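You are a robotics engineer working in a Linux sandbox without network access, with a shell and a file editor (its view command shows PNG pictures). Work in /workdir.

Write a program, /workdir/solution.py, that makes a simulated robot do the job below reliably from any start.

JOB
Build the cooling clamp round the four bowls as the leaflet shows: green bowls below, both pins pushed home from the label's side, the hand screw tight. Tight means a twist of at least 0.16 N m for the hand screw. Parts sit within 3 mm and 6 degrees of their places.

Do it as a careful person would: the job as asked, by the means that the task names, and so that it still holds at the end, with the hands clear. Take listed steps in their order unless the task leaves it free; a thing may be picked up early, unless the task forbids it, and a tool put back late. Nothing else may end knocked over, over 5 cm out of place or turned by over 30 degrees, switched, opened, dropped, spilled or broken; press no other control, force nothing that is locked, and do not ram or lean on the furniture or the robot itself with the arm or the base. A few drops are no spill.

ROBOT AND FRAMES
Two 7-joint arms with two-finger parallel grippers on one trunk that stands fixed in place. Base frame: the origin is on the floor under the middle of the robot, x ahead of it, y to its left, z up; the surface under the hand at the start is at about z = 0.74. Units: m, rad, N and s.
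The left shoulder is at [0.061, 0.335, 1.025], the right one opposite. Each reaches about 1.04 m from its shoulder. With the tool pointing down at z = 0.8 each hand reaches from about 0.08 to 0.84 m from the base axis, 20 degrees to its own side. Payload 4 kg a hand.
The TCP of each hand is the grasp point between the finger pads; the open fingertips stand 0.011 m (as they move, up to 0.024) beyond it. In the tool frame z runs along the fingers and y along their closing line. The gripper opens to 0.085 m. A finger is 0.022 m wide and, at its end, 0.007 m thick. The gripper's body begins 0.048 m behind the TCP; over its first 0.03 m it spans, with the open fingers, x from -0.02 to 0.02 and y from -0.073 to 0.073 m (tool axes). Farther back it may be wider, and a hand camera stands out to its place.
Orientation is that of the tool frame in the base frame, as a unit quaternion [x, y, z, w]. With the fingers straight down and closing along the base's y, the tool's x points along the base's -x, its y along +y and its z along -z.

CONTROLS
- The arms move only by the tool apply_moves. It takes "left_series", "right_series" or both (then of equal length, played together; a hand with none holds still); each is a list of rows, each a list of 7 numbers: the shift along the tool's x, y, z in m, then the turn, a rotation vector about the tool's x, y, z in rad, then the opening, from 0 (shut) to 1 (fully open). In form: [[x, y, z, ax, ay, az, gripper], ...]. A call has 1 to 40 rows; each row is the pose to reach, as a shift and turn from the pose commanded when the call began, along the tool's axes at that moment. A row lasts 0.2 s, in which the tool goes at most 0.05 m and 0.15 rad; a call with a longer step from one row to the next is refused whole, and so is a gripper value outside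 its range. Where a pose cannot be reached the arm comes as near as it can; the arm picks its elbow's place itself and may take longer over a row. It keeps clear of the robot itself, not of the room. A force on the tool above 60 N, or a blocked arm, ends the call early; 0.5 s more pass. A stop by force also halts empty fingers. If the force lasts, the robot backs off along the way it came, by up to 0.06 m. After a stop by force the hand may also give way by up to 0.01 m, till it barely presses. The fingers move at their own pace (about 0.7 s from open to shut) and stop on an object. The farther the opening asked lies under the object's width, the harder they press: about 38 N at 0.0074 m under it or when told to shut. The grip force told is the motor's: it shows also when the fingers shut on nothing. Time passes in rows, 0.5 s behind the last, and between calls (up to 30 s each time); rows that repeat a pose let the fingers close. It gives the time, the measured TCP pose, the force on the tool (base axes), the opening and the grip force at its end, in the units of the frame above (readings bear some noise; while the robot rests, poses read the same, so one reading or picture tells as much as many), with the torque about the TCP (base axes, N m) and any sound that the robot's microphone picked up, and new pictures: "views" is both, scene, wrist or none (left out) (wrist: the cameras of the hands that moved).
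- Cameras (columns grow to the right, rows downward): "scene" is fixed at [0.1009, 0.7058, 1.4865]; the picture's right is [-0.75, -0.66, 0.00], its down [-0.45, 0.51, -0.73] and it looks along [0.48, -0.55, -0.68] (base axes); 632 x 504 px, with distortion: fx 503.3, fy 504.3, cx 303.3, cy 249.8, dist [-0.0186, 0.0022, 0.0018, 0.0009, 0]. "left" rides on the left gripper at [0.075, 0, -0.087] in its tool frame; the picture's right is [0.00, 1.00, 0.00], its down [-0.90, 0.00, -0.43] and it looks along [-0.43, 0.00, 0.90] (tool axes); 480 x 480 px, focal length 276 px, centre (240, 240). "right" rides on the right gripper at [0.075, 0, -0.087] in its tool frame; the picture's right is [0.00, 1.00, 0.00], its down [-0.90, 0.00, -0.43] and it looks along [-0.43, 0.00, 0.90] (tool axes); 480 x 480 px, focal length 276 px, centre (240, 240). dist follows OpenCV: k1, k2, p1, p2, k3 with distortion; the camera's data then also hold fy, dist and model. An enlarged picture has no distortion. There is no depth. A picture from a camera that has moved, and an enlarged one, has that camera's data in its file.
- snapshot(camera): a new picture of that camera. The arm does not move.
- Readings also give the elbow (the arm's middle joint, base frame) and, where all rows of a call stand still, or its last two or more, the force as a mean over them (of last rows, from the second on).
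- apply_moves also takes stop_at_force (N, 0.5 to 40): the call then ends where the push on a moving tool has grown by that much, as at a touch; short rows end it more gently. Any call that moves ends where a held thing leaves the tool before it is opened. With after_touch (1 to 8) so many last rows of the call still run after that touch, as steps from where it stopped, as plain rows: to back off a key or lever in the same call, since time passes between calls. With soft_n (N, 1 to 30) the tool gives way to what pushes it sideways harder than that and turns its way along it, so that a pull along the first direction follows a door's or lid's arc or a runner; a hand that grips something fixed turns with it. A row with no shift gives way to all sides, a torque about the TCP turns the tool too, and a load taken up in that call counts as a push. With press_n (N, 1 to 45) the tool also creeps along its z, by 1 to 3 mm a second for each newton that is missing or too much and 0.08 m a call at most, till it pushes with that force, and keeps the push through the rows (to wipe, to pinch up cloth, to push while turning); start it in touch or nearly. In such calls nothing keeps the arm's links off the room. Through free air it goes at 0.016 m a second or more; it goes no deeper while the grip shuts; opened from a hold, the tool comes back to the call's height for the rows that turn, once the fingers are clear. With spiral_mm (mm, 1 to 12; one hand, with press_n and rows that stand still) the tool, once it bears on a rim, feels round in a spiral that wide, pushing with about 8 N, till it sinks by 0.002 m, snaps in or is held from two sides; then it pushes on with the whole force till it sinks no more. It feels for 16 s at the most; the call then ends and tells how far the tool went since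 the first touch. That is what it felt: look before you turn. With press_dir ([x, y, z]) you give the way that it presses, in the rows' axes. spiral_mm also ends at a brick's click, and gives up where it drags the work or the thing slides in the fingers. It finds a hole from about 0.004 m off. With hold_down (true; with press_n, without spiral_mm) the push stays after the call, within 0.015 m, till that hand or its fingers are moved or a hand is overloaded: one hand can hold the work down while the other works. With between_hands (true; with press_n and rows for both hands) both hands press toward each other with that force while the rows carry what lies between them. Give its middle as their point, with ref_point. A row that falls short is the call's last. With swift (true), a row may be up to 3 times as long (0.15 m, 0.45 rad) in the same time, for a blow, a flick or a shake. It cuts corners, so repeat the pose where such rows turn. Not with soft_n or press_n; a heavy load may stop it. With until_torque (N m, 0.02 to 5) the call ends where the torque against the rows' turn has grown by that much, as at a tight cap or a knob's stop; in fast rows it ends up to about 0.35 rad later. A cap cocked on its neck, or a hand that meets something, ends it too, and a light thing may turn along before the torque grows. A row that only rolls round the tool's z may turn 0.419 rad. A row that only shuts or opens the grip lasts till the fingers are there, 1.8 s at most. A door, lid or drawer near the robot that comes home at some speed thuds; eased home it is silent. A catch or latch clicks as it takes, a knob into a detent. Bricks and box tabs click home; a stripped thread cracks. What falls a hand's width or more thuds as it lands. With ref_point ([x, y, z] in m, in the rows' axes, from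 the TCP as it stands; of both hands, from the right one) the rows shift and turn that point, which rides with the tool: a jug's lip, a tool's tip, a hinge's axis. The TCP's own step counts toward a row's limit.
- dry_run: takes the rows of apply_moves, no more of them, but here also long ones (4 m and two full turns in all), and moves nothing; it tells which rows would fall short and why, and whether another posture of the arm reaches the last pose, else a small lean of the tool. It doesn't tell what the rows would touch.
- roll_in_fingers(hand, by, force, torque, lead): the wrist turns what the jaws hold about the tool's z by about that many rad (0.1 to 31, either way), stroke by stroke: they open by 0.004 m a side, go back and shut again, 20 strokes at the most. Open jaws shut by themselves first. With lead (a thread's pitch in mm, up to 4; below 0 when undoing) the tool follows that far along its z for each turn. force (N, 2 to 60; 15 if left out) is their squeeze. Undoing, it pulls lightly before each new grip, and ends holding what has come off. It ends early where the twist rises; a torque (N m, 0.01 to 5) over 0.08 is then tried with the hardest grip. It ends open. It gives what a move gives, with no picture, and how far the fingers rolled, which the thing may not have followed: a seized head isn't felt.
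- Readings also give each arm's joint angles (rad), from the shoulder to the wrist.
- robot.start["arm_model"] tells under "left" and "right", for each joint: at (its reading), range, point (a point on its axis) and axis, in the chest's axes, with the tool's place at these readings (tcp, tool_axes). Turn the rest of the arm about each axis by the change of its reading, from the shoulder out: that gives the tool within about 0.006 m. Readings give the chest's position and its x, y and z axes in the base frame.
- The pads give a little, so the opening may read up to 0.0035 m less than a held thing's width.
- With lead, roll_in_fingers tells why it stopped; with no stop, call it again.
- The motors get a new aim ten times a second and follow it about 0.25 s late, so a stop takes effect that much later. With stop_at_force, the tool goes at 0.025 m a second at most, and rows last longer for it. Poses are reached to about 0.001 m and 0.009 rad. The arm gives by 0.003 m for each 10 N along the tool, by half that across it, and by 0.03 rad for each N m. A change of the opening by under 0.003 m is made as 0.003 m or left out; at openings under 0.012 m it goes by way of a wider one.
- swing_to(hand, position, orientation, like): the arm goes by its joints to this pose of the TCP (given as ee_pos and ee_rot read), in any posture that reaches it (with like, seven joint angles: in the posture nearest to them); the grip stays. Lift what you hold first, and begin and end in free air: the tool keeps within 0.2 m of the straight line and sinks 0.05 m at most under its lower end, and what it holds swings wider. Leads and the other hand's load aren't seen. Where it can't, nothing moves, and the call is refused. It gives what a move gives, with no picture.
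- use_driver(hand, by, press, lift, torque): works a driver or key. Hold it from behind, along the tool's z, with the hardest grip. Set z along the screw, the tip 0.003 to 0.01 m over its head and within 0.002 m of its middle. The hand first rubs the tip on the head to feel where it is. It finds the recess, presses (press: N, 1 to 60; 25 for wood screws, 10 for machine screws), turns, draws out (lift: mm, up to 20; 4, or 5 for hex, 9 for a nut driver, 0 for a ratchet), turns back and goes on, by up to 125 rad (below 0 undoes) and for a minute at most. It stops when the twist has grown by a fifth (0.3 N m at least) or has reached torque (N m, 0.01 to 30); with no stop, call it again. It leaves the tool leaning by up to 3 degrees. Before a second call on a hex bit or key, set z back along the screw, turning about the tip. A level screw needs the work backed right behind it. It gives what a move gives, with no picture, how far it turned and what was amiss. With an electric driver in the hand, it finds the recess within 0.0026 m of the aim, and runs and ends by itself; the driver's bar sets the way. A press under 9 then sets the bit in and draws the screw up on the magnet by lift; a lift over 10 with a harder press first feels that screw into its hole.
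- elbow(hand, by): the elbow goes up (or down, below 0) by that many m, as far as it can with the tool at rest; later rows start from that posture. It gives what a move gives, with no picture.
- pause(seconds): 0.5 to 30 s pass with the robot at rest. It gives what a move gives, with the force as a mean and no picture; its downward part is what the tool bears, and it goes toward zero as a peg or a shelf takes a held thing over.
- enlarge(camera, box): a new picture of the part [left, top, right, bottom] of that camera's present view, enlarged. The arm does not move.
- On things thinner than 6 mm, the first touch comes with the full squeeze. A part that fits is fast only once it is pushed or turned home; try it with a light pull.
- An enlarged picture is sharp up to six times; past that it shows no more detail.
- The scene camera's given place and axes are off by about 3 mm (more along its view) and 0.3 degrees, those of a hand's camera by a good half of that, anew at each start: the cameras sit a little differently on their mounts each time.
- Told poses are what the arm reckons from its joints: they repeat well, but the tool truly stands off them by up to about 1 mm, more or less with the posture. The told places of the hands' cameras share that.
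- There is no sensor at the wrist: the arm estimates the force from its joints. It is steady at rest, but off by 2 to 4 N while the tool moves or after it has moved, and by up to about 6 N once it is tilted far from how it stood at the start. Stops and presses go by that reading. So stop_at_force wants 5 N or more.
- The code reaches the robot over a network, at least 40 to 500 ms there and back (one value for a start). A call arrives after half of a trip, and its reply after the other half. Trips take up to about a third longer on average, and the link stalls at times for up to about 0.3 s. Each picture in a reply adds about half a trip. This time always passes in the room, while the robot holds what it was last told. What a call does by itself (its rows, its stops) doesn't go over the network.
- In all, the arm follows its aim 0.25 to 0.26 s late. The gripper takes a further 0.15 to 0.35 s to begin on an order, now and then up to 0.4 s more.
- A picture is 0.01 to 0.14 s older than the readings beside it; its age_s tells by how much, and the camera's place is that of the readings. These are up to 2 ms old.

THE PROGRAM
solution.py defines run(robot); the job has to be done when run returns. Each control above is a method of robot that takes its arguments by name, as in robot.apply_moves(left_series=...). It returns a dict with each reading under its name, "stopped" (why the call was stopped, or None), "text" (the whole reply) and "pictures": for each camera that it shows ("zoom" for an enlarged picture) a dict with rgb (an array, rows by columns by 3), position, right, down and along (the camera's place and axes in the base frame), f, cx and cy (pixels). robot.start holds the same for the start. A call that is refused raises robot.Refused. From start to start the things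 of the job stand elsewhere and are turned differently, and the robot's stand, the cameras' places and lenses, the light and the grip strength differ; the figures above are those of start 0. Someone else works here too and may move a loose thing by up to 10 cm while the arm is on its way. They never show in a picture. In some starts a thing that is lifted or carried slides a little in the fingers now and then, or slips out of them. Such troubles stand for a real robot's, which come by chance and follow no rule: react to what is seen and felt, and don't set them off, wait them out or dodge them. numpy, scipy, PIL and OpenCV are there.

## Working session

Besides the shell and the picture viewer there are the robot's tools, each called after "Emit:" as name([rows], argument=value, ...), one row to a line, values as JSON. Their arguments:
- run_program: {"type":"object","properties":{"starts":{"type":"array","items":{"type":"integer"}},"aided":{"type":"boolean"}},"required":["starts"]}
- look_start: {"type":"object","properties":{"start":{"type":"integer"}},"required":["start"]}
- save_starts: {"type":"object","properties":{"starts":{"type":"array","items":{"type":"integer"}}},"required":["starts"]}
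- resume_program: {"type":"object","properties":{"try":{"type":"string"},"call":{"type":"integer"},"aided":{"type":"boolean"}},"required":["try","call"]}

Start 0 reads:
time: 0.0
left_ee_pos: [0.4451, 0.1157, 1.0408]
left_ee_rot: [0.0, 1.0, 0.0, 0.0]
left_ft_force: [0.0, 0.0, 0.0]
left_wrist_torque: [0.0, 0.0, 0.0]
left_finger_gap: 0.0851
left_grip_force: 0.0
left_joint angles: [0.122, 0.382, -0.562, 1.464, 0.206, 1.354, 2.445]
left_elbow: [0.2131, 0.3179, 1.4159]
right_ee_pos: [0.4791, -0.256, 1.017]
right_ee_rot: [-0.001, 1.0, 0.0, 0.001]
right_ft_force: [0.0, 0.0, 0.0]
right_wrist_torque: [0.0, 0.0, 0.0]
right_finger_gap: 0.0851
right_grip_force: 0.0
right_joint angles: [-0.571, 0.583, -1.225, 1.56, 0.555, 1.389, 2.442]
right_elbow: [0.2461, -0.461, 1.379]
chest position: [-0.0001, 0.0, 1.0248]
chest axes: [[1.0, 0.0004, 0.0], [-0.0004, 1.0, 0.0], [0.0, 0.0, 1.0]]
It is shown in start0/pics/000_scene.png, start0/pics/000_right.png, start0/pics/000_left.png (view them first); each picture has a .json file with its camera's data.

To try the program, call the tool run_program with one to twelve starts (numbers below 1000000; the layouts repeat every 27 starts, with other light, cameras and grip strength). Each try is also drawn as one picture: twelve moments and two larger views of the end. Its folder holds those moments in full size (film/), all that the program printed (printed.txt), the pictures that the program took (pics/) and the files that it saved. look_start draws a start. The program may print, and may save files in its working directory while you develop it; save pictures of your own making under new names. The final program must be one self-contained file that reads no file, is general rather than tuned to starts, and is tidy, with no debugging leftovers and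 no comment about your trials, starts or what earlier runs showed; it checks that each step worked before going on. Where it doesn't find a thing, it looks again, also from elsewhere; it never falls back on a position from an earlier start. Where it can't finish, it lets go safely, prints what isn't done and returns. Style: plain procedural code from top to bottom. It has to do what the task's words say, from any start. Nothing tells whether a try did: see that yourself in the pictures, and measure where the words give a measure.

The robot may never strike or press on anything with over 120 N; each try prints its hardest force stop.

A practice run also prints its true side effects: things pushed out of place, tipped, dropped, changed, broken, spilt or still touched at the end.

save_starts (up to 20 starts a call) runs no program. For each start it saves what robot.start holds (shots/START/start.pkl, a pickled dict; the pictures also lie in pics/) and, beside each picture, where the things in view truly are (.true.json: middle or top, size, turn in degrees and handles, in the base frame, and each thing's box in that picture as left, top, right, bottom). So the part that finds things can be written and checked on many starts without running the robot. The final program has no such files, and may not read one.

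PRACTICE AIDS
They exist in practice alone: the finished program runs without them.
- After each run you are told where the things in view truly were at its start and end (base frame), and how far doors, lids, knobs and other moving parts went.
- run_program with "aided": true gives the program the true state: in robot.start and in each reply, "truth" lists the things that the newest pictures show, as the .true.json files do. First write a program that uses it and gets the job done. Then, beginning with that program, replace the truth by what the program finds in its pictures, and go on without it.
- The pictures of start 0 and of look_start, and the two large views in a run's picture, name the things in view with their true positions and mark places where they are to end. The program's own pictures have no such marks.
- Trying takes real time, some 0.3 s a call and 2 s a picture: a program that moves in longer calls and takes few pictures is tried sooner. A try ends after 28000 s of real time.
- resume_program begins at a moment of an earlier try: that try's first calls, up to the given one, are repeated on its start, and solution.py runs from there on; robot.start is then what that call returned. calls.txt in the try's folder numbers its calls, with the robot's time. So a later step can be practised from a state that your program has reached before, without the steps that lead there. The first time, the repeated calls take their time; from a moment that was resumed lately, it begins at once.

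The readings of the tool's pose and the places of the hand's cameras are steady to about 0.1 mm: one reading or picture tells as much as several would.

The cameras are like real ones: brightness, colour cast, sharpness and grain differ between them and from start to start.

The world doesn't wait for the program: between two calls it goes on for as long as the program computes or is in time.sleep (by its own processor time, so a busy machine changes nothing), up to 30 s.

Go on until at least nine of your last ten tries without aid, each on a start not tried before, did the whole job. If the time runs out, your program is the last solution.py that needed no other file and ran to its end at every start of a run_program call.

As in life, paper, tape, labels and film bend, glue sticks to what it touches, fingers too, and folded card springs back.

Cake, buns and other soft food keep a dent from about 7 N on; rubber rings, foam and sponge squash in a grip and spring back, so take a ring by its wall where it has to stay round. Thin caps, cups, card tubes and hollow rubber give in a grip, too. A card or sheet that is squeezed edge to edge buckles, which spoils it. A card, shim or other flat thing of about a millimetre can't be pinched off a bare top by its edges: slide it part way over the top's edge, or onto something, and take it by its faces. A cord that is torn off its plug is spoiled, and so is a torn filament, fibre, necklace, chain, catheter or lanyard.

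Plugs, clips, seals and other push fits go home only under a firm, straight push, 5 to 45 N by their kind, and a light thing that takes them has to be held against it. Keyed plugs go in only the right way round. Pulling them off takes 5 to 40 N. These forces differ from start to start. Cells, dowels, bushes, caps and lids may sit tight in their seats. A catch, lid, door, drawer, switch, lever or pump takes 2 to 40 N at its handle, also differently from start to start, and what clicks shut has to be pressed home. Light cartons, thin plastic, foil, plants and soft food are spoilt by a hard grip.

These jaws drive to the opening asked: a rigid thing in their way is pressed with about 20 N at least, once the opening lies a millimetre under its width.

```bash
cd /workdir; ls -laR . | head -50; cat start0/pics/*.json; nproc; python3 -V; pip list 2>/dev/null | head -50
```

```text
.:
total 16
drwxr-xr-x  4 agent agent 4096 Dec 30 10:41 .
drwxr-xr-x 22 root  root  4096 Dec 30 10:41 ..
drwxr-xr-x  2 agent agent 4096 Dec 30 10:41 pics
drwxr-xr-x  3 agent agent 4096 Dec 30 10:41 start0

./pics:
total 8
drwxr-xr-x 2 agent agent 4096 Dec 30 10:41 .
drwxr-xr-x 4 agent agent 4096 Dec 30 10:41 ..

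./start0:
total 12
drwxr-xr-x 3 agent agent 4096 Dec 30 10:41 .
drwxr-xr-x 4 agent agent 4096 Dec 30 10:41 ..
drwxr-xr-x 2 agent agent 4096 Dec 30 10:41 pics

./start0/pics:
total 1040
drwxr-xr-x 2 agent agent   4096 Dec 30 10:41 .
drwxr-xr-x 3 agent agent   4096 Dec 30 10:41 ..
-rw-r--r-- 1 agent agent    196 Jan  1  1970 000_left.json
-rw-r--r-- 1 agent agent 280465 Jan  1  1970 000_left.png
-rw-r--r-- 1 agent agent    197 Jan  1  1970 000_right.json
-rw-r--r-- 1 agent agent 309167 Jan  1  1970 000_right.png
-rw-r--r-- 1 agent agent    276 Jan  1  1970 000_scene.json
-rw-r--r-- 1 agent agent 446486 Jan  1  1970 000_scene.png
{"position": [0.3688, 0.1142, 1.1277], "right": [-0.0008, 1.0, -0.0007], "down": [0.9025, 0.001, 0.4308], "along": [0.4308, -0.0002, -0.9025], "f": 276.2, "cx": 240.0, "cy": 240.0, "age_s": 0.103}{"position": [0.4031, -0.2557, 1.1045], "right": [-0.0016, 1.0, -0.0004], "down": [0.9021, 0.0016, 0.4315], "along": [0.4315, 0.0002, -0.9021], "f": 276.2, "cx": 240.0, "cy": 240.0, "age_s": 0.097}{"position": [0.1009, 0.7058, 1.4865], "right": [-0.7496, -0.6619, 0.0], "down": [-0.453, 0.5131, -0.7291], "along": [0.4826, -0.5465, -0.6845], "f": 503.3, "cx": 303.3, "cy": 249.8, "fy": 504.3, "dist": [-0.0186, 0.0022, 0.0018, 0.0009, 0], "model": "radial", "age_s": 0.112}2
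Python 3.13.15
```

View /workdir/start0/pics/000_scene.png

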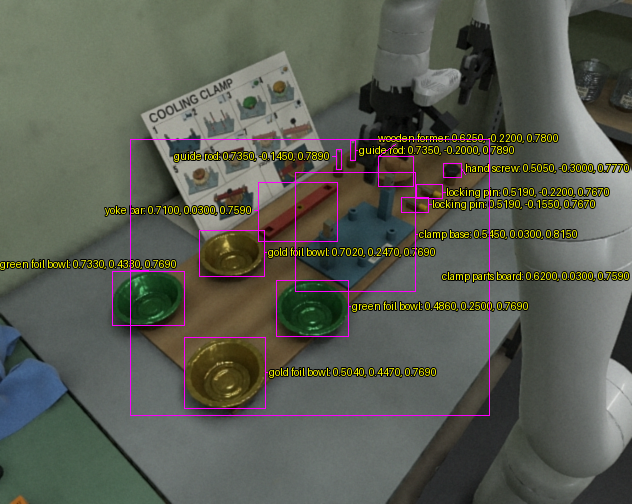

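View /workdir/start0/pics/000_right.png

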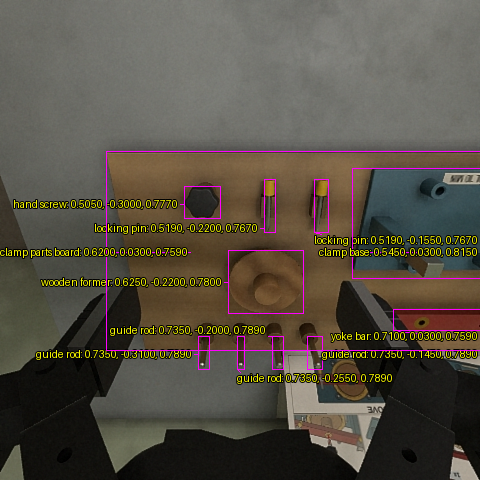

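View /workdir/start0/pics/000_left.png

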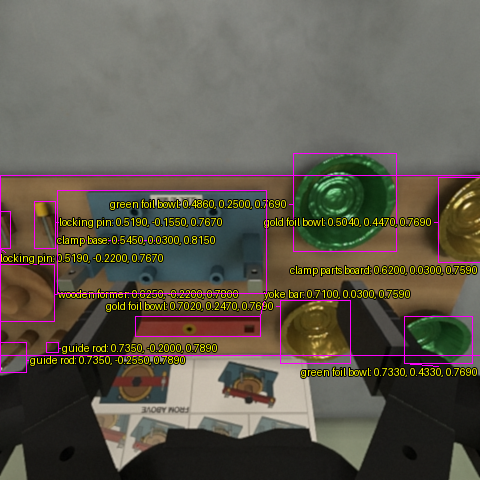

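Emit:
save_starts(starts=[0,1,2,3,4,5,6,7,8,9,10,11,12,13,14,15,16,17,18,19])

```text
shots/0: start.pkl, pics/000_scene.true.json, pics/000_right.true.json, pics/000_left.true.json
shots/1: start.pkl, pics/000_scene.true.json, pics/000_right.true.json, pics/000_left.true.json
shots/2: start.pkl, pics/000_scene.true.json, pics/000_right.true.json, pics/000_left.true.json
shots/3: start.pkl, pics/000_scene.true.json, pics/000_right.true.json, pics/000_left.true.json
shots/4: start.pkl, pics/000_scene.true.json, pics/000_right.true.json, pics/000_left.true.json
shots/5: start.pkl, pics/000_scene.true.json, pics/000_right.true.json, pics/000_left.true.json
shots/6: start.pkl, pics/000_scene.true.json, pics/000_right.true.json, pics/000_left.true.json
shots/7: start.pkl, pics/000_scene.true.json, pics/000_right.true.json, pics/000_left.true.json
shots/8: start.pkl, pics/000_scene.true.json, pics/000_right.true.json, pics/000_left.true.json
shots/9: start.pkl, pics/000_scene.true.json, pics/000_right.true.json, pics/000_left.true.json
shots/10: start.pkl, pics/000_scene.true.json, pics/000_right.true.json, pics/000_left.true.json
shots/11: start.pkl, pics/000_scene.true.json, pics/000_right.true.json, pics/000_left.true.json
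shots/12: start.pkl, pics/000_scene.true.json, pics/000_right.true.json, pics/000_left.true.json
shots/13: start.pkl, pics/000_scene.true.json, pics/000_right.true.json, pics/000_left.true.json
shots/14: start.pkl, pics/000_scene.true.json, pics/000_right.true.json, pics/000_left.true.json
shots/15: start.pkl, pics/000_scene.true.json, pics/000_right.true.json, pics/000_left.true.json
shots/16: start.pkl, pics/000_scene.true.json, pics/000_right.true.json, pics/000_left.true.json
shots/17: start.pkl, pics/000_scene.true.json, pics/000_right.true.json, pics/000_left.true.json
shots/18: start.pkl, pics/000_scene.true.json, pics/000_right.true.json, pics/000_left.true.json
shots/19: start.pkl, pics/000_scene.true.json, pics/000_right.true.json, pics/000_left.true.json
```

```bash
cd /workdir; ls -R shots | head -30; cat shots/0/pics/*scene.true.json; python3 -c "
import pickle
d=pickle.load(open('shots/0/start.pkl','rb'))
for k,v in d.items():
    if k=='pictures':
        for c,p in v.items(): print(c,{a:(b if a!='rgb' else b.shape) for a,b in p.items()})
    else: print(k,':',v)
"
```

```text
shots:
0
1
10
11
12
13
14
15
16
17
18
19
2
3
4
5
6
7
8
9

shots/0:
pics
start.pkl

shots/0/pics:
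000_left.json
000_left.png
000_left.true.json
{"time_s": 0.0, "things": [{"name": "guide rod", "centre": [0.735, -0.145, 0.789], "size": [0.01, 0.01, 0.075], "yaw": -90.0, "tilt": 0, "foot_top_z": [0.752, 0.827], "box": [336, 149, 341, 169]}, {"name": "guide rod", "centre": [0.735, -0.2, 0.789], "size": [0.01, 0.01, 0.075], "yaw": -90.0, "tilt": 0, "foot_top_z": [0.752, 0.827], "box": [350, 140, 355, 160]}, {"name": "guide rod", "centre": [0.735, -0.255, 0.789], "size": [0.01, 0.01, 0.075], "yaw": -90.0, "tilt": 0, "foot_top_z": [0.752, 0.827]}, {"name": "guide rod", "centre": [0.735, -0.31, 0.789], "size": [0.01, 0.01, 0.075], "yaw": -90.0, "tilt": 0, "foot_top_z": [0.752, 0.827]}, {"name": "green foil bowl", "centre": [0.733, 0.433, 0.769], "size": [0.133, 0.133, 0.034], "yaw": -118.0, "tilt": 0, "foot_top_z": [0.752, 0.786], "box": [112, 271, 184, 325]}, {"name": "green foil bowl", "centre": [0.486, 0.25, 0.769], "size": [0.133, 0.133, 0.034], "yaw": 102.0, "tilt": 0, "foot_top_z": [0.752, 0.786], "box": [276, 280, 348, 336]}, {"name": "gold foil bowl", "centre": [0.702, 0.247, 0.769], "size": [0.133, 0.133, 0.034], "yaw": -90.0, "tilt": 0, "foot_top_z": [0.752, 0.786], "box": [199, 230, 264, 276]}, {"name": "gold foil bowl", "centre": [0.504, 0.447, 0.769], "size": [0.133, 0.133, 0.034], "yaw": 123.0, "tilt": 0, "foot_top_z": [0.752, 0.786], "box": [184, 337, 265, 408]}, {"name": "wooden former", "centre": [0.625, -0.22, 0.78], "size": [0.104, 0.104, 0.056], "yaw": -90.0, "tilt": 0, "foot_top_z": [0.752, 0.808], "box": [378, 156, 413, 186]}, {"name": "yoke bar", "centre": [0.71, 0.03, 0.759], "size": [0.24, 0.032, 0.014], "yaw": -90.0, "tilt": 0, "foot_top_z": [0.752, 0.766], "box": [258, 182, 337, 241]}, {"name": "locking pin", "centre": [0.519, -0.155, 0.767], "size":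 [0.013, 0.068, 0.013], "yaw": -90.0, "tilt": 0, "foot_top_z": [0.761, 0.773], "box": [401, 197, 428, 212]}, {"name": "locking pin", "centre": [0.519, -0.22, 0.767], "size": [0.013, 0.068, 0.013], "yaw": -90.0, "tilt": 0, "foot_top_z": [0.761, 0.773], "box": [416, 184, 442, 198]}, {"name": "hand screw", "centre": [0.505, -0.3, 0.777], "size": [0.04, 0.04, 0.042], "yaw": 90.0, "tilt": 0, "foot_top_z": [0.756, 0.798], "box": [443, 163, 461, 177]}, {"name": "clamp base", "centre": [0.545, 0.03, 0.815], "size": [0.244, 0.144, 0.126], "yaw": -90.0, "tilt": 0, "foot_top_z": [0.752, 0.878], "box": [295, 172, 415, 291]}, {"name": "clamp parts board", "centre": [0.62, 0.03, 0.759], "size": [0.9, 0.33, 0.038], "yaw": -90.0, "tilt": 0, "foot_top_z": [0.74, 0.778], "box": [130, 139, 489, 415]}]}stopped : None
text : time: 0.0
left_ee_pos: [0.4451, 0.1157, 1.0408]
left_ee_rot: [0.0, 1.0, 0.0, 0.0]
left_ft_force: [0.0, 0.0, 0.0]
left_wrist_torque: [0.0, 0.0, 0.0]
left_finger_gap: 0.0851
left_grip_force: 0.0
left_joint angles: [0.122, 0.382, -0.562, 1.464, 0.206, 1.354, 2.445]
left_elbow: [0.2131, 0.3179, 1.4159]
right_ee_pos: [0.4791, -0.256, 1.017]
right_ee_rot: [-0.001, 1.0, 0.0, 0.001]
right_ft_force: [0.0, 0.0, 0.0]
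right_wrist_torque: [0.0, 0.0, 0.0]
right_finger_gap: 0.0851
right_grip_force: 0.0
right_joint angles: [-0.571, 0.583, -1.225, 1.56, 0.555, 1.389, 2.442]
right_elbow: [0.2461, -0.461, 1.379]
chest position: [-0.0001, 0.0, 1.0248]
chest axes: [[1.0, 0.0004, 0.0], [-0.0004, 1.0, 0.0], [0.0, 0.0, 1.0]]
time : 0.0
left_ee_pos : [0.4451, 0.1157, 1.0408]
left_ee_rot : [0.0, 1.0, 0.0, 0.0]
left_ft_force : [0.0, 0.0, 0.0]
left_wrist_torque : [0.0, 0.0, 0.0]
left_finger_gap : 0.0851
left_grip_force : 0.0
left_joint angles : [0.122, 0.382, -0.562, 1.464, 0.206, 1.354, 2.445]
left_elbow : [0.2131, 0.3179, 1.4159]
right_ee_pos : [0.4791, -0.256, 1.017]
right_ee_rot : [-0.001, 1.0, 0.0, 0.001]
right_ft_force : [0.0, 0.0, 0.0]
right_wrist_torque : [0.0, 0.0, 0.0]
right_finger_gap : 0.0851
right_grip_force : 0.0
right_joint angles : [-0.571, 0.583, -1.225, 1.56, 0.555, 1.389, 2.442]
right_elbow : [0.2461, -0.461, 1.379]
chest position : [-0.0001, 0.0, 1.0248]
chest axes : [[1.0, 0.0004, 0.0], [-0.0004, 1.0, 0.0], [0.0, 0.0, 1.0]]
scene {'position': array([0.1009, 0.7058, 1.4865]), 'right': array([-0.7496, -0.6619,  0.    ]), 'down': array([-0.453 ,  0.5131, -0.7291]), 'along': array([ 0.4826, -0.5465, -0.6845]), 'f': 503.3, 'cx': 303.3, 'cy': 249.8, 'fy': 504.3, 'dist': array([-0.0186,  0.0022,  0.0018,  0.0009,  0.    ]), 'model': 'radial', 'age_s': 0.112, 'rgb': (504, 632, 3)}
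right {'position': array([ 0.4031, -0.2557,  1.1045]), 'right': array([-1.6e-03,  1.0e+00, -4.0e-04]), 'down': array([0.9021, 0.0016, 0.4315]), 'along': array([ 4.315e-01,  2.000e-04, -9.021e-01]), 'f': 276.2, 'cx': 240.0, 'cy': 240.0, 'age_s': 0.097, 'rgb': (480, 480, 3)}
left {'position': array([0.3688, 0.1142, 1.1277]), 'right': array([-8.e-04,  1.e+00, -7.e-04]), 'down': array([0.9025, 0.001 , 0.4308]), 'along': array([ 4.308e-01, -2.000e-04, -9.025e-01]), 'f': 276.2, 'cx': 240.0, 'cy': 240.0, 'age_s': 0.103, 'rgb': (480, 480, 3)}
arm_model : {'left': {'at': [0.12235, 0.38205, -0.56235, 1.46346, 0.20543, 1.3542, 2.44521], 'range': [[-3.05433, 3.05433], [-2.19911, 2.19911], [-3.05433, 3.05433], [0.03491, 2.53073], [-3.05433, 3.05433], [-2.04204, 2.04204], [-3.05433, 3.05433]], 'point': [[0.06, 0.33, -0.1284], [0.0607, 0.3353, 0.0], [0.1393, 0.3321, 0.1952], [0.2134, 0.3176, 0.3917], [0.3658, 0.1821, 0.3483], [0.4451, 0.1156, 0.3256], [0.4451, 0.1155, 0.1581]], 'axis': [[0.0, 0.0, -1.0], [0.122, 0.9925, 0.0], [0.3701, -0.0455, 0.9279], [0.5942, 0.7794, -0.1988], [0.7496, -0.6262, -0.2143], [0.6412, 0.7674, 0.0005], [0.0008, -0.0001, -1.0]], 'slides': [False, False, False, False, False, False, False], 'tcp': [0.4452, 0.1155, 0.0161], 'tool_axes': [[-1.0, -0.0004, -0.0008], [-0.0004, 1.0, -0.0001], [0.0008, -0.0001, -1.0]]}, 'right': {'at': [-0.57125, 0.58311, -1.22435, 1.56032, 0.55519, 1.38998, 2.44102], 'range': [[-3.05433, 3.05433], [-2.19911, 2.19911], [-3.05433, 3.05433], [0.03491, 2.53073], [-3.05433, 3.05433], [-2.04204, 2.04204], [-3.05433, 3.05433]], 'point': [[0.06, -0.33, -0.1284], [0.0571, -0.3345, 0.0], [0.1511, -0.4025, 0.1756], [0.2455, -0.4606, 0.3545], [0.3991, -0.3238, 0.3207], [0.4787, -0.2564, 0.3018], [0.4788, -0.2562, 0.1344]], 'axis': [[0.0, 0.0,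 1.0], [0.5407, 0.8412, 0.0], [-0.4631, 0.2977, -0.8348], [-0.4769, 0.7102, 0.5179], [-0.7518, -0.6348, 0.1782], [-0.6453, 0.7639, -0.0009], [-0.0018, -0.0004, 1.0]], 'slides': [False, False, False, False, False, False, False], 'tcp': [0.4791, -0.2561, -0.0077], 'tool_axes': [[-1.0, -0.0009, -0.0018], [-0.0009, 1.0, 0.0004], [0.0018, 0.0004, -1.0]]}}
```

Emit:
save_starts(starts=[20,21,22,23,24,25,26,27,28,29,30,31,32,33,34,35,36,37,38,39])

```text
shots/20: start.pkl, pics/000_scene.true.json, pics/000_right.true.json, pics/000_left.true.json
shots/21: start.pkl, pics/000_scene.true.json, pics/000_right.true.json, pics/000_left.true.json
shots/22: start.pkl, pics/000_scene.true.json, pics/000_right.true.json, pics/000_left.true.json
shots/23: start.pkl, pics/000_scene.true.json, pics/000_right.true.json, pics/000_left.true.json
shots/24: start.pkl, pics/000_scene.true.json, pics/000_right.true.json, pics/000_left.true.json
shots/25: start.pkl, pics/000_scene.true.json, pics/000_right.true.json, pics/000_left.true.json
shots/26: start.pkl, pics/000_scene.true.json, pics/000_right.true.json, pics/000_left.true.json
shots/27: start.pkl, pics/000_scene.true.json, pics/000_right.true.json, pics/000_left.true.json
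shots/28: start.pkl, pics/000_scene.true.json, pics/000_right.true.json, pics/000_left.true.json
shots/29: start.pkl, pics/000_scene.true.json, pics/000_right.true.json, pics/000_left.true.json
shots/30: start.pkl, pics/000_scene.true.json, pics/000_right.true.json, pics/000_left.true.json
shots/31: start.pkl, pics/000_scene.true.json, pics/000_right.true.json, pics/000_left.true.json
shots/32: start.pkl, pics/000_scene.true.json, pics/000_right.true.json, pics/000_left.true.json
shots/33: start.pkl, pics/000_scene.true.json, pics/000_right.true.json, pics/000_left.true.json
shots/34: start.pkl, pics/000_scene.true.json, pics/000_right.true.json, pics/000_left.true.json
shots/35: start.pkl, pics/000_scene.true.json, pics/000_right.true.json, pics/000_left.true.json
shots/36: start.pkl, pics/000_scene.true.json, pics/000_right.true.json, pics/000_left.true.json
shots/37: start.pkl, pics/000_scene.true.json, pics/000_right.true.json, pics/000_left.true.json
shots/38: start.pkl, pics/000_scene.true.json, pics/000_right.true.json, pics/000_left.true.json
shots/39: start.pkl, pics/000_scene.true.json, pics/000_right.true.json, pics/000_left.true.json
```

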